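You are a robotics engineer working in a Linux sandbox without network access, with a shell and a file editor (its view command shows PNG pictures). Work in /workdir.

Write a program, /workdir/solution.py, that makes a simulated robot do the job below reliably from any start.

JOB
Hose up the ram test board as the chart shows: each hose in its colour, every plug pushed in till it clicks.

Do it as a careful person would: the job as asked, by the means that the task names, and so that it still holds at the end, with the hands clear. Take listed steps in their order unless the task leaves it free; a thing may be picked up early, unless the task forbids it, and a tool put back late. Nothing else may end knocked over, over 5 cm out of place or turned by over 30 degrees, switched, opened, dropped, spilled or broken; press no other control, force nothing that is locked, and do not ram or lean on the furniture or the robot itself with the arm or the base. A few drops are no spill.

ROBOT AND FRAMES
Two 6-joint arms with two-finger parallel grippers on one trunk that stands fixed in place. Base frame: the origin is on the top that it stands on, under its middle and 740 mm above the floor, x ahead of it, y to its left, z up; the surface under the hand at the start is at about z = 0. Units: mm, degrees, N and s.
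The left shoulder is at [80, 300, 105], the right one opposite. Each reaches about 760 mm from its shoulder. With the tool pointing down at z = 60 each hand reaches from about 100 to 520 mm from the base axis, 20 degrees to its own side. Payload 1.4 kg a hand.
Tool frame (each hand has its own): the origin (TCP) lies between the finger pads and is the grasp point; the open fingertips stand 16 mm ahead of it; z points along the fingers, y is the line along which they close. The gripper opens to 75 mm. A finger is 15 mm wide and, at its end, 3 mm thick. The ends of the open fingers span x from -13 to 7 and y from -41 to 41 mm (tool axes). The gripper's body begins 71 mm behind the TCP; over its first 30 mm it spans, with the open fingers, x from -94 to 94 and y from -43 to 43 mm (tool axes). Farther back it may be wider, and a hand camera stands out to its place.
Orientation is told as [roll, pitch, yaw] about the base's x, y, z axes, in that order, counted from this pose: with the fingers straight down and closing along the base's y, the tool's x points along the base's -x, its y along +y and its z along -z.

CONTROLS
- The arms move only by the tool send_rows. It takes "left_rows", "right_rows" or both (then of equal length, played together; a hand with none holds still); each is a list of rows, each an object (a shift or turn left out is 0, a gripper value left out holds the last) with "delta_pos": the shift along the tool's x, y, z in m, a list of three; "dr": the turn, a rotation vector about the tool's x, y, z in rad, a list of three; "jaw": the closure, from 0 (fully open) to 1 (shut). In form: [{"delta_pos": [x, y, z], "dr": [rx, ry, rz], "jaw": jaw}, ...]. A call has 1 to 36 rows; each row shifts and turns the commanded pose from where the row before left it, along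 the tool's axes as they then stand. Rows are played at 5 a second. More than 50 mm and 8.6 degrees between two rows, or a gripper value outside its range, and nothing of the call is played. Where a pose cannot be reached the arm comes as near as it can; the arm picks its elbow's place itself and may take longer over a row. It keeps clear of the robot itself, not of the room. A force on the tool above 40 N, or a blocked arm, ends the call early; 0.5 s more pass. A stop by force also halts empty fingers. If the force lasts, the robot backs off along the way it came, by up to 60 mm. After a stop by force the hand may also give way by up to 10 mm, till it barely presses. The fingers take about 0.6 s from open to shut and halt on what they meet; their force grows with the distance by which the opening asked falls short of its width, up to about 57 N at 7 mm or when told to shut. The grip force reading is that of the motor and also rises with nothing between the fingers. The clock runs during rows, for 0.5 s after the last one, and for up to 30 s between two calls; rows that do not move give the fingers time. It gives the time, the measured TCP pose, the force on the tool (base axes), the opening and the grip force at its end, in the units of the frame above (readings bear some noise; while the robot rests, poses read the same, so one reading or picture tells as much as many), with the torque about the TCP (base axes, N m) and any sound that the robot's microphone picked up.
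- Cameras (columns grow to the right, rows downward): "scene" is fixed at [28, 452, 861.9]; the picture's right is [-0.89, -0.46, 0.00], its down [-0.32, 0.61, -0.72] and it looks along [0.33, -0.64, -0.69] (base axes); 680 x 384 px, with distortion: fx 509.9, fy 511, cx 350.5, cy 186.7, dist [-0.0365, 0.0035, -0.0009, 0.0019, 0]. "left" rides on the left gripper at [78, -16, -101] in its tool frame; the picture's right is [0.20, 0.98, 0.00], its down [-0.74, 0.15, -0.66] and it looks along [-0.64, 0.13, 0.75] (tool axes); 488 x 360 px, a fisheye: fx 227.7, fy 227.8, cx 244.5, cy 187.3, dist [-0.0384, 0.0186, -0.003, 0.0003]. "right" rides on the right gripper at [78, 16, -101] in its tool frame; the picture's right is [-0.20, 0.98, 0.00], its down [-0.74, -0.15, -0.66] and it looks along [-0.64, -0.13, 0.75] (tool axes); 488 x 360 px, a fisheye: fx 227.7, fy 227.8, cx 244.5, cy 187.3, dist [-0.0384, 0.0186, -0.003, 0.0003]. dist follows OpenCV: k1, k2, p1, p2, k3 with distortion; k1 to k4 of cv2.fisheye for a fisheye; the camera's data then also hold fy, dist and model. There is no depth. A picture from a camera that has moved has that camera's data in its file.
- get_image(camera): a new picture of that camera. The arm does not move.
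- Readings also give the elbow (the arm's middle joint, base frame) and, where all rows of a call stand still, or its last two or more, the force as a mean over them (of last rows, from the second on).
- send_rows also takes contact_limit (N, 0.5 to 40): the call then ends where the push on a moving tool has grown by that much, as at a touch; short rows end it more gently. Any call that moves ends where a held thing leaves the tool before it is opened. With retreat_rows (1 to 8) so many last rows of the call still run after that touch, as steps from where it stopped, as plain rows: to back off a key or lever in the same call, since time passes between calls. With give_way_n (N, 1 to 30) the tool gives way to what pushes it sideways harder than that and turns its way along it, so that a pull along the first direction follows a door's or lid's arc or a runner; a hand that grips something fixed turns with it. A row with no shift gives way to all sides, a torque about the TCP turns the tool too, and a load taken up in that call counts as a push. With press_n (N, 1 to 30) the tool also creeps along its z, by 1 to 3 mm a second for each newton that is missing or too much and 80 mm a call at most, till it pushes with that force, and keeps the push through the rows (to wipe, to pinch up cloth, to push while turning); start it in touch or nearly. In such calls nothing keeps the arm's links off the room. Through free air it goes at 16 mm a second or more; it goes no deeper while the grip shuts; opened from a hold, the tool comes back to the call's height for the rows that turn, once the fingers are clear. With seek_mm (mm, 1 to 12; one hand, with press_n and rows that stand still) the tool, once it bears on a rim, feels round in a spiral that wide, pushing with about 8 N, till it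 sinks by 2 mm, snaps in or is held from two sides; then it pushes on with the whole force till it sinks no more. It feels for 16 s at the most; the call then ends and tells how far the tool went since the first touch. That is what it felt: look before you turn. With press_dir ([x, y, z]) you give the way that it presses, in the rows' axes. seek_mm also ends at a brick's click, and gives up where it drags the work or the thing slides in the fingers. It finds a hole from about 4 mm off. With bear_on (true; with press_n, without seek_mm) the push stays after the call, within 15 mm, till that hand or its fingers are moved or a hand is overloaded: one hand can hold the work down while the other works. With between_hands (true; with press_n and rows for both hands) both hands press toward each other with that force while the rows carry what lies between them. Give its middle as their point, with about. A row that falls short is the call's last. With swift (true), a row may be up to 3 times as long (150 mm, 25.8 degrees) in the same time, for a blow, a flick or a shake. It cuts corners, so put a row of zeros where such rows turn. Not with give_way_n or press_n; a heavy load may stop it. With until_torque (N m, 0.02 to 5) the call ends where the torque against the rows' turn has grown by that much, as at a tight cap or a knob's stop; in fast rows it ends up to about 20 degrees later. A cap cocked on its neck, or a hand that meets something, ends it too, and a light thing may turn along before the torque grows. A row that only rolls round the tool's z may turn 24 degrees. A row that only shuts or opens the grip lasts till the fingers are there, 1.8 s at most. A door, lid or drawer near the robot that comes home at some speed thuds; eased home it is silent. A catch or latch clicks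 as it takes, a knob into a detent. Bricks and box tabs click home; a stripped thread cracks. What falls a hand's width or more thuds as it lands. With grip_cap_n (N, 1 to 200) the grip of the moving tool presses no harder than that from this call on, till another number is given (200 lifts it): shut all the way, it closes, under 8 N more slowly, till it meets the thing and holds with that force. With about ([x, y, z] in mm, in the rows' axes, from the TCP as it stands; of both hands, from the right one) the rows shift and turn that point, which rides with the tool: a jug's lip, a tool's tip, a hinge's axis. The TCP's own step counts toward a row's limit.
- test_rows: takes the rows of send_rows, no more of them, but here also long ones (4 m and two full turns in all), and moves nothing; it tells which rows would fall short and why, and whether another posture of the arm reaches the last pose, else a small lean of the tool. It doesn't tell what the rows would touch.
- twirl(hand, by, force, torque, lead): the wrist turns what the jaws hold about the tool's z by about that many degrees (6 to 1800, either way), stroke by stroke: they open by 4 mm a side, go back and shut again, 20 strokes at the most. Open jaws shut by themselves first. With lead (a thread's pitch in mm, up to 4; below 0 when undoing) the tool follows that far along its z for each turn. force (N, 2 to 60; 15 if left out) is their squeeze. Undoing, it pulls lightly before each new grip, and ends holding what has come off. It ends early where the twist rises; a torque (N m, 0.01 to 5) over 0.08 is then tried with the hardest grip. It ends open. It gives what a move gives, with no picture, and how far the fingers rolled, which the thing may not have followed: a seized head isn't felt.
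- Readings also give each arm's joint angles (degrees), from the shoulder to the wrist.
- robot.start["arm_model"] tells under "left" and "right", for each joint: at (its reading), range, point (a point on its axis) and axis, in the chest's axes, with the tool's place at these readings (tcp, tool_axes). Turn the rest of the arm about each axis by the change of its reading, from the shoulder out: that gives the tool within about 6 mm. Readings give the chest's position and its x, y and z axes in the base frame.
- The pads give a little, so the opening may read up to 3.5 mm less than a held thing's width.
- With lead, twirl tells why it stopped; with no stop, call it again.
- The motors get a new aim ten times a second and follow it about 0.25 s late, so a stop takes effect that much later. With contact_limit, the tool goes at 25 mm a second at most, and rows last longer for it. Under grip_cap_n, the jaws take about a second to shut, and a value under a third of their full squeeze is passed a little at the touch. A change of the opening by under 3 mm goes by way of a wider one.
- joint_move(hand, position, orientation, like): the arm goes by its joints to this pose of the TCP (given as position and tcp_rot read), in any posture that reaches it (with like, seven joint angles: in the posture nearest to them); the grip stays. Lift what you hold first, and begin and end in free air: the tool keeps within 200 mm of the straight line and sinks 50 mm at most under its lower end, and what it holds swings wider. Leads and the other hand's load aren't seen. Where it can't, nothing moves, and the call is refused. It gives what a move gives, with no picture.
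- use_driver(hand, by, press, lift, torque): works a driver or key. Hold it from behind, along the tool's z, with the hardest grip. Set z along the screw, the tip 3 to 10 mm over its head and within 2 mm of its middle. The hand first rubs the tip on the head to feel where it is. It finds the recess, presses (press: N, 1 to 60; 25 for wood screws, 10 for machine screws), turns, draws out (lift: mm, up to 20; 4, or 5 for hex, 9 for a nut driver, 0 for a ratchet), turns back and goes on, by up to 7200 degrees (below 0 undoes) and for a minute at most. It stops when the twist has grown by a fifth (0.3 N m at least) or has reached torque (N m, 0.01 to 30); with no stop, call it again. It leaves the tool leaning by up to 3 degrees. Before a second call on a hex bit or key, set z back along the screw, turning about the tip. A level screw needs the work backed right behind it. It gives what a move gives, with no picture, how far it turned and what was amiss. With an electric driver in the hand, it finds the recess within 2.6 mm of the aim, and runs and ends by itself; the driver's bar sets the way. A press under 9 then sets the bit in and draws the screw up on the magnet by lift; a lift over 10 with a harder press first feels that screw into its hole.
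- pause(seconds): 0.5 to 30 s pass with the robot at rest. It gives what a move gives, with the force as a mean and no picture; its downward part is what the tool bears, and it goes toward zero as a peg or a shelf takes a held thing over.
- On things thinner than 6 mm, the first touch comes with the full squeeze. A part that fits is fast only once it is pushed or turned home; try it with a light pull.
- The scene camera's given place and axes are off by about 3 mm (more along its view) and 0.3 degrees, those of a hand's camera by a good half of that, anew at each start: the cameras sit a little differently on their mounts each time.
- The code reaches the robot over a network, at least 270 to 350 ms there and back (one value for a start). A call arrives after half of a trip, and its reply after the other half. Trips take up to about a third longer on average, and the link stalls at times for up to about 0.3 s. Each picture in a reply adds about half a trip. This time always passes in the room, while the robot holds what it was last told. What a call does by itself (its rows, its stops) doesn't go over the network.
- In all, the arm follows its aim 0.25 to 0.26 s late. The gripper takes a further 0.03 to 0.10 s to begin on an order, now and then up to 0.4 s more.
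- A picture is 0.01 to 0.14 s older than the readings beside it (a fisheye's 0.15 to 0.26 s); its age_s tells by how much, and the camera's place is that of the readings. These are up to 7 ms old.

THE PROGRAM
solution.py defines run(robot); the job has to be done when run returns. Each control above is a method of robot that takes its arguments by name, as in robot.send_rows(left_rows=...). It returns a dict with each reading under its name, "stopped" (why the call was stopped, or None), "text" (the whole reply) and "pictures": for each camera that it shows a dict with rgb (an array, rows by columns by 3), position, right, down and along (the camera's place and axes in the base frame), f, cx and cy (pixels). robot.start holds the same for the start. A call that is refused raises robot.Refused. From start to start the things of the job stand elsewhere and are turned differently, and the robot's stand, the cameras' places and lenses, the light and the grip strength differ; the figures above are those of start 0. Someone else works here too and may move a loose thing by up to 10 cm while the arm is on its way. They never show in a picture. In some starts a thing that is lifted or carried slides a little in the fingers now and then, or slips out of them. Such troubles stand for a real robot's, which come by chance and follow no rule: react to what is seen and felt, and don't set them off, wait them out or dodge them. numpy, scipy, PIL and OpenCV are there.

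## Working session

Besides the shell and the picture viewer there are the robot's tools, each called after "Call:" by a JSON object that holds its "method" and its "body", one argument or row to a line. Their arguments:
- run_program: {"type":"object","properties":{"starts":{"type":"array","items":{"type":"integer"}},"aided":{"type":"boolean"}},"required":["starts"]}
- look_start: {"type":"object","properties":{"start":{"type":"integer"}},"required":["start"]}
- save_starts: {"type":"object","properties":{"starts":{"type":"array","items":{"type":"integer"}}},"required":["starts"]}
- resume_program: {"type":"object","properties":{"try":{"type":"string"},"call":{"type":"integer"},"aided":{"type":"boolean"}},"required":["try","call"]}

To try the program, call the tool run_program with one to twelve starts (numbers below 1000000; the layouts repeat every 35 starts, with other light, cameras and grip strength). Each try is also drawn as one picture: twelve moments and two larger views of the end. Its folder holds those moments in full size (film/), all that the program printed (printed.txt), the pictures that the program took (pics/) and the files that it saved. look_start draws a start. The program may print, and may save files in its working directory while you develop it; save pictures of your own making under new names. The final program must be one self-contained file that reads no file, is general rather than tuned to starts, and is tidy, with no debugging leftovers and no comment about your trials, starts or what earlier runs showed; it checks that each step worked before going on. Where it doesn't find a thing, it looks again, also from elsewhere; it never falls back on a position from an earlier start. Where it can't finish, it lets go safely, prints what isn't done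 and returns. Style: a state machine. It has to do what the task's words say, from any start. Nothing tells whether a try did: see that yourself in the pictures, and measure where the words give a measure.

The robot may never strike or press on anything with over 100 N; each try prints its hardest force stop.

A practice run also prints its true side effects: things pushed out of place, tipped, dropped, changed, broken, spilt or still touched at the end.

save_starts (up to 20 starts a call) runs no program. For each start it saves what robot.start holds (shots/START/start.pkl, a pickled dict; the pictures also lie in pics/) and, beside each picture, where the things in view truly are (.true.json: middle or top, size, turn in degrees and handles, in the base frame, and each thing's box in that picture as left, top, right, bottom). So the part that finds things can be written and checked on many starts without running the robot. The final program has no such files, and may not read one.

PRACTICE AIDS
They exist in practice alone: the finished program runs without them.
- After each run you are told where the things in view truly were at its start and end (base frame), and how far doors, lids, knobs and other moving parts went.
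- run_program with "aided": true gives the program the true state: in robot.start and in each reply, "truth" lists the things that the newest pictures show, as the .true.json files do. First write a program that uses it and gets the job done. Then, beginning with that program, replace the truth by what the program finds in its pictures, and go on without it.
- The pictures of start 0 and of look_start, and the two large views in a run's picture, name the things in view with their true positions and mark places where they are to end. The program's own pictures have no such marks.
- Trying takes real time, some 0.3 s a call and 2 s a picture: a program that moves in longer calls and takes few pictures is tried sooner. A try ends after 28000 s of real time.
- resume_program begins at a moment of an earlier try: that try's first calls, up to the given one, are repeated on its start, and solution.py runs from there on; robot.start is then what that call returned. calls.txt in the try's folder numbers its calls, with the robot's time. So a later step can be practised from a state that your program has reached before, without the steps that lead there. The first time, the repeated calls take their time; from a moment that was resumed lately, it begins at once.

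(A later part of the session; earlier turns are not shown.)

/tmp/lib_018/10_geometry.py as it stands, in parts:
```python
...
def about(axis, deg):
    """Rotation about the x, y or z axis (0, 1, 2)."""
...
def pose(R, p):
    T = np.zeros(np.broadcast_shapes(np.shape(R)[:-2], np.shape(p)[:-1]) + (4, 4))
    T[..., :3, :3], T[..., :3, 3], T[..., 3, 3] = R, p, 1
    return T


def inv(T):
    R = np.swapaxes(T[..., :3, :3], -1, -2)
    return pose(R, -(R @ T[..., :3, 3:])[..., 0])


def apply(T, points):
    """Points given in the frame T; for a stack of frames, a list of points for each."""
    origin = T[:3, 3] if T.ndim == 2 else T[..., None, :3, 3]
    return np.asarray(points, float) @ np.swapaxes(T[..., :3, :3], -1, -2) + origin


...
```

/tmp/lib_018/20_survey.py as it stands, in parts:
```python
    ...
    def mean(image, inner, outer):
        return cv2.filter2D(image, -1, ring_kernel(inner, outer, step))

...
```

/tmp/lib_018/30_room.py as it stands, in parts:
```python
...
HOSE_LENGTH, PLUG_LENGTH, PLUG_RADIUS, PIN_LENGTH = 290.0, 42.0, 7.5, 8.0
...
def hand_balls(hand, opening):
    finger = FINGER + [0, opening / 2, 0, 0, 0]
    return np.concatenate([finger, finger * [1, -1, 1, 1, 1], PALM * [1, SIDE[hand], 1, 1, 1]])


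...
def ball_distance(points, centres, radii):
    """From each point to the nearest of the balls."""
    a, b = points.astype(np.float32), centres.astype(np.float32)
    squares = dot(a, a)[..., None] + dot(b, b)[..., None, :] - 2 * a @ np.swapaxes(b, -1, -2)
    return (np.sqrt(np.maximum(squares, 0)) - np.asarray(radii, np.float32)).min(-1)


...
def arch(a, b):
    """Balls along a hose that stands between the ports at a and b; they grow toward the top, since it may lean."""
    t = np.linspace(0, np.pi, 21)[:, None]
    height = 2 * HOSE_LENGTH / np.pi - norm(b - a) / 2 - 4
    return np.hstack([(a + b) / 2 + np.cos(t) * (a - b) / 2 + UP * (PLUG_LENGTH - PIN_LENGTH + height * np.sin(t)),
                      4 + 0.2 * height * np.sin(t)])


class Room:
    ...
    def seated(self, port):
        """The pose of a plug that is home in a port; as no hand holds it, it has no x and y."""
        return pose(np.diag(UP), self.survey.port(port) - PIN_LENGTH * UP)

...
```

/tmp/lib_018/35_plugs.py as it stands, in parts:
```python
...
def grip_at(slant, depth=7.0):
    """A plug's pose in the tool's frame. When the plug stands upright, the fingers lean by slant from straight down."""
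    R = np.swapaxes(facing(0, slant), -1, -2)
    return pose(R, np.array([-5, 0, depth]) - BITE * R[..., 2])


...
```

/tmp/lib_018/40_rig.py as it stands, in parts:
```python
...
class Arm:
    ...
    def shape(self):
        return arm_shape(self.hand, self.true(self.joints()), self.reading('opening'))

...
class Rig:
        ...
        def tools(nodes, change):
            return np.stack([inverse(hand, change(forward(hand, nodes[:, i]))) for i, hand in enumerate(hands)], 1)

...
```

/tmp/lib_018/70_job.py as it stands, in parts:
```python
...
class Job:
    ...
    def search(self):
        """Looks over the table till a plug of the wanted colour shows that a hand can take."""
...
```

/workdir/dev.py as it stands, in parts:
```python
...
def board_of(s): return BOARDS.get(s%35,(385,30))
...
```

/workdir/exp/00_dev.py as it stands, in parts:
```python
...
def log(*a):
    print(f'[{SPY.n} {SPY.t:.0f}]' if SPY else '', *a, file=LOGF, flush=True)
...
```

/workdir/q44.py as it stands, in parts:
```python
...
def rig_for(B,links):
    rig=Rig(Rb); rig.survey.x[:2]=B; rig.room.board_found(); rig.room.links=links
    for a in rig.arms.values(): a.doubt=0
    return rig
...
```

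```bash
cd /workdir && cat > st2.py <<'E'
import re,glob,sys,numpy as np
np.set_printoptions(precision=1,suppress=True,linewidth=200)
R=[]
for run in sys.argv[1:]:
  for d in sorted(glob.glob(f'/workdir/runs/{run}_start*')):
    n=0
    for l in open(d+'/log.txt'):
        m=re.search(r'STATE (\w+)',l)
        if m: st=m[1]; n=0
        m=re.search(r'PORT (\w+) (\w+) hd (-?\d+) slant (\d+) hover \[(.*?)\].*?truth \[(.*?)\] z [\d.]+ tilt (\d+)',l)
        if m:
            n+=1
            if n==1: cur=(m[1],m[2],int(m[3]),np.array(m[5].split(),float),np.array(m[6].split(),float),int(m[7]))
        m=re.search(r'push \d+ \[(.*?)\].*snap',l)
        if m: R.append((*cur,np.array(m[1].split(),float),n,st,d[-2:]))
S=np.array([r[6] for r in R]); T=np.array([r[4] for r in R]); print(len(R),'snap mean',S.mean(0),'std',S.std(0),'truth',T.mean(0),T.std(0))
for h in ('left','right'):
    for lo,hi in ((-180,-50),(-50,40),(40,180)):
        k=[i for i,r in enumerate(R) if r[1]==h and lo<=r[2]<hi]
        if k: print(h,lo,hi,len(k),'snap',S[k].mean(0),S[k].std(0),'truth',T[k].mean(0),T[k].std(0),'tries',np.mean([R[i][7] for i in k]).round(2),'tilt',np.mean([R[i][5] for i in k]).round(1))
for r in R:
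    if r[7]>1 or np.hypot(*r[6][:2])>4.5: print(*r)
E
python3 st2.py 018; sed -n 60,143p lib/20_survey.py
```

```text
114 snap mean [ 0.8  0.1 -8.8] std [2.5 1.1 0.9] truth [-1.1 -0.2  1.3] [2.2 1.2 1.4]
left -180 -50 47 snap [ 1.2  0.3 -8.8] [2.2 0.9 0.8] truth [-1.  -0.4  1.7] [2.  1.3 1.3] tries 1.06 tilt 3.3
left -50 40 9 snap [-0.9 -0.6 -8.9] [2.4 0.7 0.8] truth [0.6 0.3 0.7] [1.2 1.  1.1] tries 1.22 tilt 2.1
right -180 -50 1 snap [  1.9   0.3 -10.3] [0. 0. 0.] truth [-3.  -2.3  4.3] [0. 0. 0.] tries 4.0 tilt 3.0
right -50 40 39 snap [ 0.7  0.6 -8.7] [2.5 1.1 0.9] truth [-1.5 -0.3  0.5] [2.3 0.9 1.1] tries 1.03 tilt 2.7
right 40 180 18 snap [ 0.7 -1.2 -8.7] [3.1 0.8 1. ] truth [-1.   0.6  2.3] [2.8 1.  1.3] tries 1.67 tilt 2.7
B2 right 25 [-0.7  0.4  6.2] [-1.1  1.6  0.8] 2 [-2.9 -2.2 -9.9] 2 plug_second 70
TAIL2 right -66 [ 1.  -4.6  6.7] [-3.  -2.3  4.3] 3 [  1.9   0.3 -10.3] 4 plug_first 70
P right -30 [ 0.1 -0.1  6. ] [-4.8 -1.7  1. ] 5 [ 4.7 -0.1 -8.9] 1 plug_first 70
NOSE2 right 85 [-0.2 -0.1  8.5] [-2.3 -0.3  1.5] 4 [ 2.8  0.3 -7.5] 2 plug_first 72
NOSE2 right 85 [-0.6 -0.7  7.2] [-3.4  0.9  3.8] 4 [ 5.1 -1.2 -9.6] 4 plug_first 74
TAIL2 left -75 [0.5 1.7 8.8] [-6.2  0.8  1.2] 4 [ 5.7  0.3 -7.2] 2 plug_first 74
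NOSE2 right 90 [-0.4  0.8  6.2] [-2.   1.   1.8] 4 [ 4.9 -0.3 -7.3] 4 plug_first 75
TAIL1 left -73 [ 4.7  3.7 14.3] [1.5 1.4 4.8] 8 [-3.3  1.1 -8.6] 2 plug_first 76
B1 right 97 [2.4 6.2 7.9] [3.5 1.5 1.2] 4 [-3.2 -1.4 -7.7] 3 plug_first 77
NOSE2 right 55 [0.2 0.5 6.7] [-5.1  0.9  3.3] 3 [ 4.5 -2.6 -9.3] 1 plug_first 78
B1 right -5 [0.9 0.1 7.9] [-4.5 -1.1  0.1] 3 [ 4.   2.5 -8.8] 1 plug_first 79
A2 right 15 [-0.9 -1.1  6.5] [-7.3 -0.3 -0.5] 3 [ 5.5  0.9 -9.1] 1 plug_second 83
NOSE2 right 95 [ 0.1 -0.6  6.4] [-3.8  1.4  3.6] 4 [ 4.5 -1.9 -9.8] 4 plug_first 83
TAIL2 left -75 [-1.1 -0.1  5.9] [-3.1  0.6  2.1] 3 [ 4.5  1.1 -8.6] 1 plug_first 86
NOSE1 right 10 [0.1 0.5 7.4] [ 2.8 -0.3  2.6] 8 [-6.4  1.6 -9. ] 1 plug_first 98
B1 left -34 [1.4 1.4 4.9] [3.  0.5 1.1] 6 [-5.6 -1.7 -8.2] 3 plug_second 98
OUT left -120 [-0.4  2.9  6.8] [-0.7 -1.4  1.2] 6 [ 1.6  1.4 -9.7] 2 plug_first 98
P right 45 [-1.1 -0.1  6.8] [ 4.9 -0.3  0.2] 1 [-6.  -0.9 -8.7] 1 plug_second 99


class Survey:
    """Kalman estimate of the board's place, the joints' sag, and each arm's joint offsets, camera mount and foot."""

    BOARD, SAG = slice(0, 3), slice(3, 7)
    JOINTS = {'left': slice(7, 13), 'right': slice(22, 28)}
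    MOUNT = {'left': slice(13, 19), 'right': slice(28, 34)}
    SHIFT = {'left': slice(19, 22), 'right': slice(34, 37)}
    WOBBLE = np.array([0.14] * 3 + [0.5] * 3)
    HOME = np.array([0.0, 25.0, 76.0, 80.0, 90.0, 0.0])

    def __init__(self, mounts):
        self.mounts = mounts
        arm = np.r_[0, 0.2, -0.7, np.zeros(9), 3, 0, 2.7]
        doubt = np.r_[0.5, 0.4, 0.5, 3.0, 2.0, 3.0, [0.15] * 3, [1.3] * 3, [1.5] * 3]
        self.x = np.r_[300, -120, 0, 0.06, 0.13, 0.2, 0.9, arm, arm]
        self.P = np.diag(np.r_[200, 200, 2, 0.02, 0.04, 0.1, 0.25, doubt, doubt] ** 2)

    def board(self, x=None):
        bx, by, yaw = (self.x if x is None else x)[self.BOARD]
        return pose(about(2, yaw), [bx, by, 0])

    def port(self, name):
        return apply(self.board(), PORTS[name])

    def error(self, hand, q, x=None):
        """By how much the true joint angles exceed their readings q."""
        x = self.x if x is None else x
        return x[self.JOINTS[hand]] + (x[self.SAG] * gravity_torques(hand, q)) @ np.eye(6)[1:5]

    def mount(self, hand, x=None):
        return nudged(self.mounts[hand], (self.x if x is None else x)[self.MOUNT[hand]])

    def foot(self, hand, x):
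        """An arm is mounted so that its joints' offsets turn the tool at its home pose, but hardly shift it."""
        read, true = forward(hand, self.HOME + np.outer([0, 1], x[self.JOINTS[hand]]))[:, :3, 3]
        return DRAWN_FOOT[hand] + read - true + x[self.SHIFT[hand]]

    def camera(self, hand, q, x):
        return shifted(forward(hand, q + self.error(hand, q, x)), self.foot(hand, x) - FOOT[hand]) @ self.mount(hand, x)

    def learn(self, hand, q, picture, free, reach):
        """Finds the free ports in a hand's picture, learns from them and sets the picture's true pose."""
        picture.T = self.camera(hand, q, self.x)
        ports = apply(self.board(), PORT_POINTS[free])
        grid = apply(self.board(), level_grid(UP * PORT_HEIGHT, 70 + reach, 160 + reach, 1.0))
        rings = find_rings(picture, picture.T, grid)
        match, score = match_rings(rings, ports, reach)
        if score < (5.2 if reach > 100 else 3.5 if reach > 20 else 1.5):
            return 0
        x = np.r_[self.x, np.zeros(6)]
        P = np.diag(np.r_[np.zeros(len(self.x)), self.WOBBLE ** 2])
        P[:-6, :-6] = self.P
        prior, T = x.copy(), picture.T
        if reach > 100:
            x[:2] += (rings[match] - ports)[match >= 0, :2].mean(0)
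        for final in (False, False, True):
            points, pixels = PORT_POINTS[free][match >= 0], picture.project(rings[match[match >= 0]], T).ravel()

            def predict(v):
                return picture.project(apply(self.board(v), points), nudged(self.camera(hand, q, v), v[-6:])).ravel()

            y, H = jacobian(predict, x, 0.01)
            noise = np.eye(len(y)) * (0.3 if final else 0.8) ** 2
            gain = P @ H.T @ np.linalg.inv(H @ P @ H.T + noise)
            x = prior + gain @ (pixels - y - H @ (prior - x))
            T = nudged(self.camera(hand, q, x), x[-6:])
            if not final:
                grid = apply(self.board(x), level_grid(UP * PORT_HEIGHT, 75, 165, 1.0))
                rings = find_rings(picture, T, grid)
                if len(rings) < 2:
                    return 0
                d = norm((apply(self.board(x), PORT_POINTS[free])[:, None] - rings)[..., :2])
                match = np.where(d.min(1) < 3, d.argmin(1), -1)
                if (match >= 0).sum() < 2:
                    return 0
        if np.sqrt(np.mean((predict(x) - pixels) ** 2)) > 1.0 or np.abs(x[-6:] / self.WOBBLE).max() > 4:
            return 0
        self.x, self.P, picture.T = x[:-6], (P - gain @ H @ P)[:-6, :-6], T
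        FOOT.update({side: self.foot(side, self.x) for side in SIDE})
        self.wobble = x[-6:]
        return len(points)
```

```bash
cd /workdir && cat q43.py; cat > q48.py <<'E'
from q44 import *
import re
S=np.minimum(np.arange(21),np.arange(21)[::-1])*HOSE_LENGTH/20
def squash(room,hand,tools):
    if not room.links: return np.zeros(tools.shape[:-2])
    b=hand_balls(hand,13.5); pts=np.concatenate([arch(*map(room.survey.port,l))[:,:3] for l in room.links])
    d=ball_distance(apply(inv(tools),pts),b[:,:3],b[:,3])
    return np.maximum(8-d,0)@np.tile(1/(12+S**2/100),len(room.links))
if __name__=='__main__':
  for d in sorted(glob.glob('runs/018_start*')):
    st=int(d.split('start')[1]); links=[]; rig=rig_for(board_of(st),links); out=[]; last=None
    for l in open(d+'/log.txt'):
        m=re.search(r'PORT (\w+) (\w+) hd (-?\d+) slant (\d+)',l)
        if m: cur=m
        if 'snap' in l and 'push' in l:
            T=pose(about(2,float(cur[3])),rig.room.seated(cur[1])[:3,3])@inv(grip_at(float(cur[4]))); s=squash(rig.room,cur[2],T)
            if s>0.02: out.append(f'{cur[1]} {cur[2][0]}{cur[3]} {s:.2f}')
            if last: links.append((last,cur[1])); last=None
            else: last=cur[1]
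    print(st,out)
E
python3 q48.py
```

```text
from dev import *
import time
class Rb:
    class Refused(Exception): pass
    start=pickle.load(open('/workdir/shots/0/start.pkl','rb'))
for B in [(385,30),(235,-120),(235,-170),(235,-20),(285,-170),(385,-270),(385,-220),(335,-220),(385,-70),(385,-120),(335,-120),(335,-170)]:
    rig=Rig(Rb); rig.survey.x[:2]=B; rig.room.board_found()
    for a in rig.arms.values(): a.doubt=0
    hoses=list(HOSES); t=time.time(); print(B)
    while hoses:
        hoses,seats=make_plan(rig,hoses,{h[0] for h in hoses}); s=''
        for k,seat in enumerate(seats):
            i,j=np.unravel_index(seat.costs.argmin(),seat.costs.shape); st=seat_steps(rig.room,seat.port,grip_at(SLANTS))[i,j]; sh=arm_shape(seat.hand,inverse(seat.hand,st),20.)
            soft=(rig.room.soft(sh.centres[:,:-2])-sh.radii[:-2]); 
            s+=f'{seat.hand:5} {seat.port:5} hd {HEADINGS[i]:4.0f} sl {SLANTS[j]:.0f} c {seat.costs.min():4.1f} phi {wrap(HEADINGS[i]-heading(rig.survey.port(seats[1-k].port)-rig.survey.port(seat.port))):4.0f} soft {soft.min():4.0f}@{soft.min(0).argmin():2d} | '
        print('   ',s); rig.room.links=rig.room.links+[hoses.pop(0)[1:]]
    print('   ',round(time.time()-t,1))
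70 ['B1 r-30 0.37']
72 []
74 []
75 []
76 ['B1 r-26 0.17']
77 ['B2 l-80 1.81', 'B1 r97 3.50']
78 ['TAIL2 r75 2.24', 'B1 l-25 0.14']
79 []
83 []
86 []
98 ['TAIL2 r75 2.24']
99 ['B1 r25 0.28']
```

```bash
cd /workdir; ls; wc -l lib/*.py; cat mk.sh; cat exp/00_dev.py; cat exp/e8.py
```

```text
calib.pkl
dev.py
ed.py
exp
groups.pkl
groups2.pkl
hv.py
hw.py
k0.py
k1.py
k2.py
k3.py
lib
mk.sh
mk_all.sh
mock.py
mock_extra.py
mont.py
obs13.pkl
pics
ports0.py
q.py
q10.py
q11.py
q12.py
q13.py
q14.py
q15.py
q16.py
q17.py
q18.py
q19.py
q2.py
q20.py
q21.py
q22.py
q23.py
q24.py
q25.py
q26.py
q27.py
q28.py
q3.py
q30.py
q31.py
q32.py
q33.py
q34.py
q35.py
q36.py
q37.py
q38.py
q39.py
q4.py
q40.py
q41.py
q42.py
q43.py
q44.py
q45.py
q46.py
q47.py
q48.py
q5.py
q6.py
q7.py
q8.py
q9.py
runs
shots
snap.py
solution.py
src
st.py
st2.py
start0
t1.py
t2.py
t3.py
t4.py
t5.py
t6.py
t7.py
t8.py
t9.py
topview.py
view
  246 lib/10_geometry.py
  143 lib/20_survey.py
  176 lib/30_room.py
  198 lib/35_plugs.py
  362 lib/40_rig.py
   66 lib/60_plan.py
  584 lib/70_job.py
    4 lib/90_main.py
 1779 total
#!/bin/bash
cd /workdir; cat lib/*.py exp/00_dev.py exp/$1.py > solution.py; python3 -c "import ast;ast.parse(open('solution.py').read())"


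import os, time, pickle, re, traceback
np.set_printoptions(precision=1, suppress=True, linewidth=200)
START = int(re.findall(r'start(\d+)', os.getcwd())[-1]) if 'start' in os.getcwd() else 0
LOGF = open('log.txt', 'a'); SPY = None; PICS = {}; T0 = time.time()
def log(*a):
    print(f'[{SPY.n} {SPY.t:.0f}]' if SPY else '', *a, file=LOGF, flush=True)
class Spy:
    def __init__(s, robot):
        global SPY; SPY = s
        s.robot = robot; s.start = robot.start; s.Refused = robot.Refused; s.truth = robot.start.get('truth') or []; s.n = 0; s.t = 0; s.keys = set(robot.start)
    def __getattr__(s, name):
        def call(**kw):
            s.n += 1
            try: r = getattr(s.robot, name)(**kw)
            except s.Refused as e: log('   REFUSED', name, str(e)[:200]); raise
            s.t = r.get('t') or s.t
            if r.get('truth'): s.truth = r['truth']
            new = {k: r[k] for k in r if k not in s.keys and 'joints allow' not in k and k != 'taken' and 'mean force' not in k and 'stop' not in k and 'first touch' not in k and str(r[k]) != 'snap'}
            if new or r.get('stopped') and 'seek_mm' not in kw: log('   call', name, (r.get('stopped') or '')[:90], str(new)[:300])
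            s.last = r
            return r
        return call
def plugs(colour=''):
    return sorted([t for t in SPY.truth if t['name'].endswith('hose plug') and t['name'].startswith(colour)], key=lambda t: t['centre'][0])
def brief(ps): return [([int(v) for v in t['centre']], int(t['yaw']), t['tilt']) for t in ps]
_look = Rig.look; TAG = ['']
def look(self, hand, reach=12):
    p = _look(self, hand, reach)
    PICS[SPY.n] = dict({k: v for k, v in p.__dict__.items() if k not in ('rgb', 'shares')}, tag=TAG[0], x=self.survey.x.copy(), truth=SPY.truth, mounts=self.survey.mounts)
    p.n = SPY.n; pickle.dump(PICS, open('pics.pkl', 'wb'))
    a = self.arms[hand]
    if p.ports and np.abs(self.survey.wobble / Survey.WOBBLE).max() > 2.5 or TAG[0] == 'calibrate' and not p.ports: log('look', hand, TAG[0], p.ports, self.survey.x[:3], self.survey.wobble if p.ports else '', 'lag', a.joints() - a.aim)
    return p
Rig.look = look
def explain(rig, joints):
    out = []
    for hand, q in joints.items():
        c, r, room, T = arm_shape(hand, q, rig.arms[hand].reading('opening')); o = OTHER[hand]
        oc, orad, _, _ = arm_shape(o, joints.get(o, rig.arms[o].goal()), rig.arms[o].reading('opening'))
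        for name, d in (('hard', rig.room.hard(c[:-2]) - r[:-2]), ('arm', ball_distance(c[:-2], oc, orad) - r[:-2]), ('soft', rig.room.soft(c[:-2]) - r[:-2]), ('own', ball_distance(c[:HAND], c[HAND + NEAR_LINKS + 1:], r[HAND + NEAR_LINKS + 1:]) - r[:HAND])):
            if d.min() < 15: out.append(f'{name} {d.min():.0f}@{d.argmin()}')
        out.append(f'{hand} {q.round()} tcp {T[:3, 3].round()} slack {slack(q):.0f};')
    shapes = {h: arm_shape(h, joints.get(h, a.goal()), a.reading('opening')) for h, a in rig.arms.items()}
    return ' '.join(out) + f' crowd {rig.crowding(joints):.2f} hose {rig.hose_crowding(joints, shapes, False):.2f} cramp {max(cramp(h, q, shapes[h]) for h, q in joints.items()):.2f}'
_route = Rig.route
def route(self, goals):
    try: way = _route(self, goals)
    except Setback:
        log('NO ROUTE from', explain(self, {h: self.arms[h].goal() for h in goals}), '\n   to', explain(self, goals))
        import sys; L = sys.exc_info()[2].tb_next.tb_frame.f_locals
        for a, b in zip(L['way'], L['way'][1:]):
            ln = L['line'](a, b); t = L['tight'](ln, 0); log('   edge', len(ln), explain(self, dict(zip(goals, ln[t.argmax()]))))
        raise
    Q = {h: np.concatenate([np.linspace(a[h], b[h], 15) for a, b in zip(way, way[1:])]) for h in goals}; t = self.crowding(Q); i = t.argmax()
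    if t[i] > max(0.55, t[0] + 0.05, t[-1] + 0.05): log('   tight way', TAG[0], f'{i}/{len(t)} ends {t[0]:.2f} {t[-1]:.2f}', explain(self, {h: q[i] for h, q in Q.items()}))
    return way
Rig.route = route

JOB = None
def parts_of(job): return dict(job=job, rig=job.rig, survey=job.survey, room=job.room, left=job.arms['left'], right=job.arms['right'])
def snapshot(job, name):
    D = {k: {a: v for a, v in o.__dict__.items() if a not in ('rig', 'arms', 'survey', 'room', 'robot')} for k, o in parts_of(job).items()}
    D['rig']['state'] = {k: v for k, v in job.rig.state.items() if k != 'pictures'}
    for k in ('seats', 'hung'):
        v = D['job'][k]; D['job'][k] = v and ([tuple(s) for s in v] if k == 'seats' else tuple(v))
    pickle.dump((name, D, SPY.t, SPY.truth), open(f'snap_{SPY.n}.pkl', 'wb'))
def restore(robot, run, n):
    name, D, t, truth = pickle.load(open(f'/workdir/runs/{run}/snap_{n}.pkl', 'rb'))
    robot.start = pickle.load(open('/workdir/shots/0/start.pkl', 'rb')); job = Job(robot); robot.keys |= set(robot.start); robot.n = n; robot.t = t; robot.truth = truth
    for k, o in parts_of(job).items(): o.__dict__.update(D[k])
    job.seats = job.seats and [Seat(*s) for s in job.seats]; job.hung = job.hung and Hung(*job.hung)
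    FOOT.update({h: job.survey.foot(h, job.survey.x) for h in SIDE})
    first = [getattr(job, name)]; decide = job.decide
    def once(): return first.pop() if first else decide()
    once.__name__ = 'decide'; job.decide = once
    return job
def main(robot, limit=1e9, patience=6, resume=None):
    global JOB, PATIENCE, LIMIT
    robot = Spy(robot); job = JOB = restore(robot, *resume) if resume else Job(robot)
    PATIENCE = patience; LIMIT = limit + robot.t
    try: job.run()
    except TimeoutError: pass
    except Exception: log(traceback.format_exc())
    log('END left', len(job.hoses), 'real', round(time.time() - T0), 'cpu', round(time.process_time()))
def traced(name):
    f = getattr(Job, name)
    def g(self, *a, **k):
        TAG[0] = name; t = time.process_time()
        if name not in ('plan', 'find_board', 'calibrate'): snapshot(self, name)
        if name not in ('search', 'plan'): log('STATE', name, self.hoses[0] if self.hoses else '', self.holders(), self.room.anchor or '')
        try: return f(self, *a, **k)
        except (Setback, SPY.Refused) as e: log('  SETBACK', name, str(e)[:150], 'line', [fr.lineno for fr in traceback.extract_tb(e.__traceback__)][1:], [fr.name for fr in traceback.extract_tb(e.__traceback__)][2:]); raise
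    g.__name__ = name; setattr(Job, name, g)
for _n in 'find_board calibrate plan search pick hand_over let_go plug_first plug_second lay_down retake unplug check finish'.split(): traced(_n)
def near_truth(plug):
    c = along(plug, 21); ps = plugs()
    if not ps: return ''
    t = min(ps, key=lambda t: norm(c - t['centre'])); return f"truth {t['name'][:5]} {np.array(t['centre']) - c} tilt {t['tilt']} yaw {t['yaw']}"
_inspect = Job.inspect
def inspect(self, hand, guess, radius):
    log('  inspect', hand, along(guess, 21), f'hd {heading(guess[:3, 2]):.0f}')
    try: plug, pictures = _inspect(self, hand, guess, radius)
    except Setback: log('  lost; truth', brief(plugs(self.colour))); raise
    log('  found', along(plug, 21), 'off', along(plug, 21) - along(guess, 21), f'hd {heading(plug[:3, 2]):.0f} tilt {np.degrees(np.arccos(plug[2, 2])):.0f} scores', [round(float(score_of([p], self.colour, plug)), 2) for p in pictures], near_truth(plug))
    for p in pictures: PICS[p.n]['plug'] = plug
    if self.rig.dangling: P = self.held(); log(f'  held {P[:3, 3]} x_z {P[2, 0]:.2f} rise {np.degrees(np.arcsin(P[2, 2])):.0f} drift', (plug[:3, 3] - hanging(P)[0]) @ about(2, heading(leaning(P))))
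    return plug, pictures
Job.inspect = inspect
_refine = refine
def refine(pictures, colour, plug, level=False):
    out = _refine(pictures, colour, plug, level)
    if len(pictures) == 4 or len(pictures) == 1 and TAG[0] == 'pick': PICS[pictures[-1].n]['plug'] = out; log('  exact', along(out, 21) - along(plug, 21), f'{np.degrees(norm(out[:3, 2] - plug[:3, 2])):.1f}', [round(float(score_of([p], colour, out)), 2) for p in pictures])
    return out
_take = Job.take
def take(self, hand, plug, pictures, tool, opening):
    try: _take(self, hand, plug, pictures, tool, opening)
    finally:
        a = self.arms[hand]; T = a.tool()
        log('  take', hand, 'op', a.reading('opening'), f'hd {heading(T[:3, 1]) - 90:.0f}', '' if a.grip is None else f'slant {slant_of(a.grip):.0f} at {along(a.grip, BITE)} tipz {apply(T, [[-13, 0, 16], [7, 0, 16]])[:, 2].min():.1f} crowd {self.rig.crowding({hand: a.goal()}, reaching=True):.2f}')
        if a.grip is not None and len(self.holders()) == 2 and TAG[0] == 'hand_over':
            o = self.arms[OTHER[hand]]; P = o.tool() @ o.grip; log(f'  twist {130 * self.twist_cost(o.hand, P, heading(T[:3, 2])) ** .5:.0f} holder at {P[:3, 3]} rise {np.degrees(np.arcsin(P[2, 2])):.0f} hd {heading(P[:3, 2]):.0f}')
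Job.take = take
def tipstate(arm, truth=False):
    port = JOB.survey.port(JOB.seat(arm.hand).port); P = arm.tool() @ arm.grip; R = about(2, heading(arm.tool()[:3, 2]))
    s = f"{(P[:3, 3] - port) @ R} lean {np.degrees(P[:3, 2] @ R)[:2]} op {arm.reading('opening')} {SPY.last.get('heard') or ''}"
    if truth and plugs():
        SPY.get_image(camera=arm.hand); t = min(plugs(), key=lambda t: norm(along(P, 21) - t['centre'])); s += f" truth {(t['centre'] - along(P, 21)) @ R} z {t['centre'][2]} tilt {t['tilt']}"
    return s
_feel, _push, _sync = Arm.feel, Arm.push, Arm.sync
def feel(self, plug, radius, rows):
    log('  PORT', JOB.seat(self.hand).port, self.hand, f'hd {heading(self.tool()[:3, 2]):.0f} slant {slant_of(self.grip):.0f} hover', tipstate(self, True), '|', explain(self.rig, {self.hand: self.goal()}))
    _feel(self, plug, radius, rows); log('   felt', radius, tipstate(self))
def push(self, plug, force, tilt):
    _push(self, plug, force, tilt); log('   push', force, tipstate(self, 'snap' not in str(SPY.last.get('heard'))))
def sync(self):
    was, q, t = self.adrift, self.joints(), SPY.t; _sync(self)
    if was: log('   sync', self.hand, self.joints() - q, round(SPY.t - t, 1))
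Arm.feel, Arm.push, Arm.sync = feel, push, sync

_choose = Rig.choose
def choose(self, poses, cost, limit=0.7, **options):
    out = _choose(self, poses, cost, limit, **options)
    import sys; who = sys._getframe(1).f_code.co_name
    if out[0] is None and who in ('stations', 'meeting', 'approach', 'hoist', 'view', 'rest') + WATCH:
        if not len(cost): log('  NO CANDIDATES', who); return out
        J = {h: inverse(h, T if T.ndim == 4 else T[:, None]) for h, T in poses.items()}; sl = np.min([slack(q).min(1) for q in J.values()], 0); ok = np.flatnonzero(sl > 10 - 8 * limit)[:1500]
        if not len(ok): log('  NO CHOICE', who, 'best slack', sl.max().round(1), {h: q[sl.argmax()][slack(q[sl.argmax()]).argmin()] for h, q in J.items()}); return out
        t = self.crowding({h: q[ok] for h, q in J.items()}, **options); i = t.max(1).argmin()
        log('  NO CHOICE', who, len(ok), t[i].round(2).tolist(), explain(self, {h: q[ok[i], t[i].argmax()] for h, q in J.items()}))
    return out
Rig.choose = choose; WATCH = ()

_make_plan = make_plan
def make_plan(rig, hoses, colours):
    order, seats = _make_plan(rig, hoses, colours)
    log('PLAN', [h[1] for h in order], [f'{s.hand} {s.port} hd {HEADINGS[s.costs.min(1).argmin()]:.0f} c {s.costs.min():.1f}' for s in seats]); return order, seats
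_trace = trace; HOSE = [None]
def trace(pictures, colour, plug):
    HOSE[0] = out = _trace(pictures, colour, plug)
    for p in pictures: PICS[p.n]['hose'] = out
    return out
_approach = Job.approach
def approach(self, hand, plug, costs, opening):
    steps, cost = _approach(self, hand, plug, costs, opening)
    if steps is not None:
        b = hand_balls(hand, 40.); log(f'  approach cost {cost:.1f} clear {ball_distance(apply(inv(steps[2]), HOSE[0]), b[:, :3], b[:, 3]).min() - 3:.0f} bulge {norm(apply(inv(plug), HOSE[0][-1])[:2]):.0f} slant {slant_of(inv(steps[2]) @ plug):.0f} tight {self.rig.crowding({hand: inverse(hand, steps)}, reaching=True, opening=opening).max():.2f}')
    return steps, cost
Job.approach = approach
_stations = Job.stations
def stations(self, hand, grip, steps, costs):
    st, wait = _stations(self, hand, grip, steps, costs); o = self.arms[OTHER[hand]]; P = forward(o.hand, wait) @ o.grip; H = st[2] @ grip
    log(f'  wait at {(P[:3, 3] - H[:3, 3]) @ H[:3, :3]} axis {P[:3, 2] @ H[:3, :3]} tension {tension(st[:3] @ grip, P[None] + 0 * st[:3]).max():.2f}', explain(self.rig, {hand: inverse(hand, st[2]), o.hand: wait})); return st, wait
Job.stations = stations
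_is_bare = is_bare
def is_bare(picture, port):
    out = _is_bare(picture, port); i = norm(apply(JOB.survey.board(), PORT_POINTS) - port).argmin()
    if out != JOB.room.free[i]: log('   port', list(PORTS)[i], 'BARE' if out else 'free but not seen so')
    return out
_play = Rig.play; DQ = []
def play(self, paths, opening=None, **options):
    n = {h: len(a.barred) for h, a in self.arms.items()}
    try: _play(self, paths, opening, **options)
    except Setback:
        for h in paths:
            if len(self.arms[h].barred) > n[h] or 'force' in (SPY.last.get('stopped') or '') or 'block' in (SPY.last.get('stopped') or ''):
                log('   CUT', explain(self, {h: self.arms[h].goal()}), 'path', paths[h][::max(len(paths[h]) // 4, 1)].round().tolist(), 'other', self.arms[OTHER[h]].goal(), 'F', self.arms[h].reading('force'))
        raise
    for h in paths: a = self.arms[h]; DQ.append((h, a.joints(), a.aim, a.reading('force'), a.reading('moment')))
    pickle.dump(DQ, open('dq.pkl', 'wb'))
    if SPY.t > LIMIT: raise TimeoutError
Rig.play = play; LIMIT = 1e9

def run(robot): main(robot, 1900, 12)
```

```bash
cd /workdir; cat lib/10_geometry.py
```

```text
from collections import namedtuple
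from contextlib import suppress
from functools import cache, reduce
from itertools import permutations, product

import cv2
import numpy as np
from scipy.sparse.csgraph import dijkstra
from scipy.spatial.transform import Rotation as Rot

# ---------------------------------------------------------------- geometry (mm, degrees); most of it works on stacks

UP = np.array([0.0, 0.0, 1.0])
TOOL_DOWN = np.diag([-1.0, 1.0, -1.0])
RANDOM = np.random.default_rng(0)


def about(axis, deg):
    """Rotation about the x, y or z axis (0, 1, 2)."""
    a, i, j = np.radians(deg), (axis + 1) % 3, (axis + 2) % 3
    R = np.zeros(np.shape(a) + (3, 3))
    R[..., axis, axis] = 1
    R[..., i, i] = R[..., j, j] = np.cos(a)
    R[..., j, i], R[..., i, j] = np.sin(a), -np.sin(a)
    return R


def turn(vector):
    return cv2.Rodrigues(np.radians(np.asarray(vector, float)))[0]


def rotvec(R):
    return Rot.from_matrix(R).as_rotvec(degrees=True)


def pose(R, p):
    T = np.zeros(np.broadcast_shapes(np.shape(R)[:-2], np.shape(p)[:-1]) + (4, 4))
    T[..., :3, :3], T[..., :3, 3], T[..., 3, 3] = R, p, 1
    return T


def inv(T):
    R = np.swapaxes(T[..., :3, :3], -1, -2)
    return pose(R, -(R @ T[..., :3, 3:])[..., 0])


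def apply(T, points):
    """Points given in the frame T; for a stack of frames, a list of points for each."""
    origin = T[:3, 3] if T.ndim == 2 else T[..., None, :3, 3]
    return np.asarray(points, float) @ np.swapaxes(T[..., :3, :3], -1, -2) + origin


def shifted(T, by):
    return pose(T[..., :3, :3], T[..., :3, 3] + by)


def backed(T, by):
    return shifted(T, -by * T[..., :3, 2])


def nudged(T, step):
    """T turned (first three numbers) and shifted (last three) along its own axes."""
    return T @ pose(turn(step[:3]), step[3:6])


def between(A, B, t):
    return pose(A[:3, :3] @ turn(t * rotvec(A[:3, :3].T @ B[:3, :3])), A[:3, 3] + t * (B[:3, 3] - A[:3, 3]))


def gap(A, B):
    """Distance and angle between two poses."""
    cos = ((A[..., :3, :3] * B[..., :3, :3]).sum((-1, -2)) - 1) / 2
    return norm(A[..., :3, 3] - B[..., :3, 3]), np.degrees(np.arccos(np.clip(cos, -1, 1)))


def norm(v):
    return np.sqrt(dot(v, v))


def dot(a, b):
    return np.einsum('...i,...i', a, b)


def unit(v):
    v = np.asarray(v, float)
    return v / np.maximum(norm(v), 1e-9)[..., None]


def heading(v):
    return np.degrees(np.arctan2(v[..., 1], v[..., 0]))


def toward(deg):
    return about(2, deg)[..., 0]


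def wrap(deg):
    return (deg + 180) % 360 - 180


def spread(low, high, n):
    return RANDOM.uniform(low, high, (n, *np.shape(low)))


def sphere(n):
    """Directions spread evenly all round."""
    z = np.linspace(-1, 1, n)[:, None]
    return toward(137.508 * np.arange(n)) * np.sqrt(1 - z * z) + z * UP


def facing(yaw, lean, roll=0.0):
    """Tool axes with the fingers leaning forward from straight down, toward the heading yaw."""
    return about(2, yaw) @ about(1, -lean) @ TOOL_DOWN @ about(2, roll)


def jacobian(f, x, step):
    y = f(x)
    return y, np.array([(f(x + step * e) - y) / step for e in np.eye(len(x))]).T


# ---------------------------------------------------------------- arm kinematics

SIDE = {'left': -1.0, 'right': 1.0}
OTHER = {'left': 'right', 'right': 'left'}
LOW = np.array([-148.0, -88.0, 20.0, -88.0, 2.0, -118.0])
HIGH = np.array([173.0, 118.0, 175.0, 88.0, 178.0, 118.0])
UPPER_ARM, FOREARM, WRIST_LINK = 264.0, np.array([245.0, 0.0, 60.0]), 74.0
FLANGE = np.array([[0.0, 0.0, 1.0], [0.0, 1.0, 0.0], [-1.0, 0.0, 0.0]])
WRIST_TO_TCP = np.array([44.0, 0.0, 166.3])
DRAWN_FOOT = {hand: np.array([60.0, -300.0 * side, 105.0]) for hand, side in SIDE.items()}
FOOT = dict(DRAWN_FOOT)  # where each arm truly stands, as far as the survey knows


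def chain(hand, q):
    """The places of shoulder, elbow and the two wrist joints, their axes, and the tool's pose."""
    s, q = SIDE[hand], np.moveaxis(np.asarray(q, float), -1, 0)
    R = about(2, s * q[0])
    across, shoulder = R[..., 1], FOOT[hand] + 20 * R[..., 0]
    R = R @ about(1, q[1])
    elbow = shoulder + UPPER_ARM * R[..., 2]
    R = R @ about(1, q[2] - 90)
    bend = elbow + R @ FOREARM
    R = R @ about(1, q[3])
    wrist, swing = bend + WRIST_LINK * R[..., 0], -s * R[..., 2]
    R = R @ about(2, -s * (q[4] - 90)) @ about(0, s * q[5]) @ FLANGE
    return (np.stack([shoulder, elbow, bend, wrist], -2), np.stack([across, across, across, swing], -2),
            pose(R, wrist + R @ WRIST_TO_TCP))


def forward(hand, q):
    return chain(hand, q)[2]


def inverse(hand, T):
    """Joint angles for a tool pose; where it is out of reach, the elbow's lies beyond its range."""
    s, R = SIDE[hand], T[..., :3, :3]
    wrist = T[..., :3, 3] - R @ WRIST_TO_TCP - FOOT[hand]
    base = heading(wrist)
    M = about(2, -base) @ R @ FLANGE.T
    swing = np.arcsin(np.clip(M[..., 1, 0], -1, 1))
    dip, roll = np.arctan2(-M[..., 2, 0], M[..., 0, 0]), np.arctan2(-M[..., 1, 2], M[..., 1, 1])
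    r, z = norm(wrist[..., :2]) - 20 - WRIST_LINK * np.cos(dip), wrist[..., 2] + WRIST_LINK * np.sin(dip)
    a, b, d = UPPER_ARM, norm(FOREARM), np.hypot(r, z)
    lift = np.arctan2(r, z) - np.arccos(np.clip((a * a + d * d - b * b) / (2 * a * d), -1, 1))
    elbow = np.arccos(np.clip((d * d - a * a - b * b) / (2 * a * b), -1, 1)) + np.arctan2(FOREARM[2], FOREARM[0])
    return np.degrees(np.stack([s * np.radians(base), lift, elbow, dip - lift - elbow + np.pi / 2,
                                np.pi / 2 - s * swing, s * roll], -1))


def slack(q):
    """How far the joint nearest to an end of its range is from it."""
    return np.minimum(q - LOW, HIGH - q).min(-1)


def gravity_torques(hand, q):
    """Rough load (N m) on the four joints that gravity bends."""
    joints, axes, T = chain(hand, q)
    shoulder, elbow, bend, wrist = np.moveaxis(joints, -2, 0)
    centres = np.stack([(shoulder + elbow) / 2, (elbow + bend) / 2, wrist, wrist + 10 * T[..., :3, 2],
                        wrist + T[..., :3, :3] @ [5, 0, 75]], -2)
    carried = np.triu(np.tile([1.4, 1.0, 0.45, 0.4, 0.7], (4, 1)))
    levers = carried @ centres - carried.sum(1)[:, None] * joints
    return 9.81e-3 * (levers[..., 0] * axes[..., 1] - levers[..., 1] * axes[..., 0])


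# ---------------------------------------------------------------- cameras

class Picture:
    """A picture with its lens model; T is the camera's pose (right, down, along)."""

    def __init__(self, data):
        self.rgb = data['rgb']
        self.f, self.centre = np.array([data['f'], data['fy']]), np.array([data['cx'], data['cy']]) - 0.5
        self.k, self.fisheye = np.array(data['dist'], float), data['model'] == 'fisheye'
        u, _, vt = np.linalg.svd(np.array([data['right'], data['down'], data['along']], float).T)
        self.T = pose(u @ vt, data['position'])

    def project(self, points, T=None):
        T = self.T if T is None else T
        d, k = (np.asarray(points, float) - T[:3, 3]) @ T[:3, :3], self.k
        x, y, z = d[..., 0], d[..., 1], d[..., 2]
        if self.fisheye:
            r = np.maximum(np.hypot(x, y), 1e-9)
            angle = np.arctan2(r, z)
            a2 = angle * angle
            g = angle * (1 + a2 * (k[0] + a2 * (k[1] + a2 * (k[2] + a2 * k[3])))) / r
            u, v = x * g, y * g
        else:
            z = np.maximum(z, 1e-3)
            a, b = x / z, y / z
            r2 = a * a + b * b
            g = 1 + r2 * (k[0] + r2 * (k[1] + r2 * k[4]))
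            u = a * g + 2 * k[2] * a * b + k[3] * (r2 + 2 * a * a)
            v = b * g + k[2] * (r2 + 2 * b * b) + 2 * k[3] * a * b
        return np.stack([u, v], -1) * self.f + self.centre

    def rays(self, pixels):
        m, k = (np.asarray(pixels, float) - self.centre) / self.f, self.k
        if self.fisheye:
            r = np.maximum(norm(m), 1e-9)
            angle = r
            for _ in range(8):
                a2 = angle * angle
                angle = r / (1 + a2 * (k[0] + a2 * (k[1] + a2 * (k[2] + a2 * k[3]))))
            d = np.concatenate([m * (np.sin(angle) / r)[..., None], np.cos(angle)[..., None]], -1)
        else:
            m = cv2.undistortPoints(m.reshape(-1, 1, 2), np.eye(3), k).reshape(m.shape)
            d = unit(np.concatenate([m, np.ones(m.shape[:-1] + (1,))], -1))
        return d @ self.T[:3, :3].T

    def on_level(self, pixels, z):
        """Where the rays through these pixels meet the level z."""
        d, eye = self.rays(pixels), self.T[:3, 3]
        return eye + d * ((z - eye[2]) / np.minimum(d[..., 2], -1e-3))[..., None]

    def sample(self, points, image=None, T=None):
        """The picture's values (or those of an image of its size) at a grid of points in the room."""
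        uv = self.project(points, T).astype(np.float32)
        image = self.rgb.astype(np.float32) if image is None else image
        return cv2.remap(image, uv[..., 0], uv[..., 1], cv2.INTER_LINEAR)


def level_grid(centre, half_x, half_y, step):
    x, y = np.meshgrid(np.arange(-half_x, half_x + 1e-6, step), np.arange(-half_y, half_y + 1e-6, step), indexing='ij')
    return np.stack([x, y, np.zeros_like(x)], -1) + centre
```

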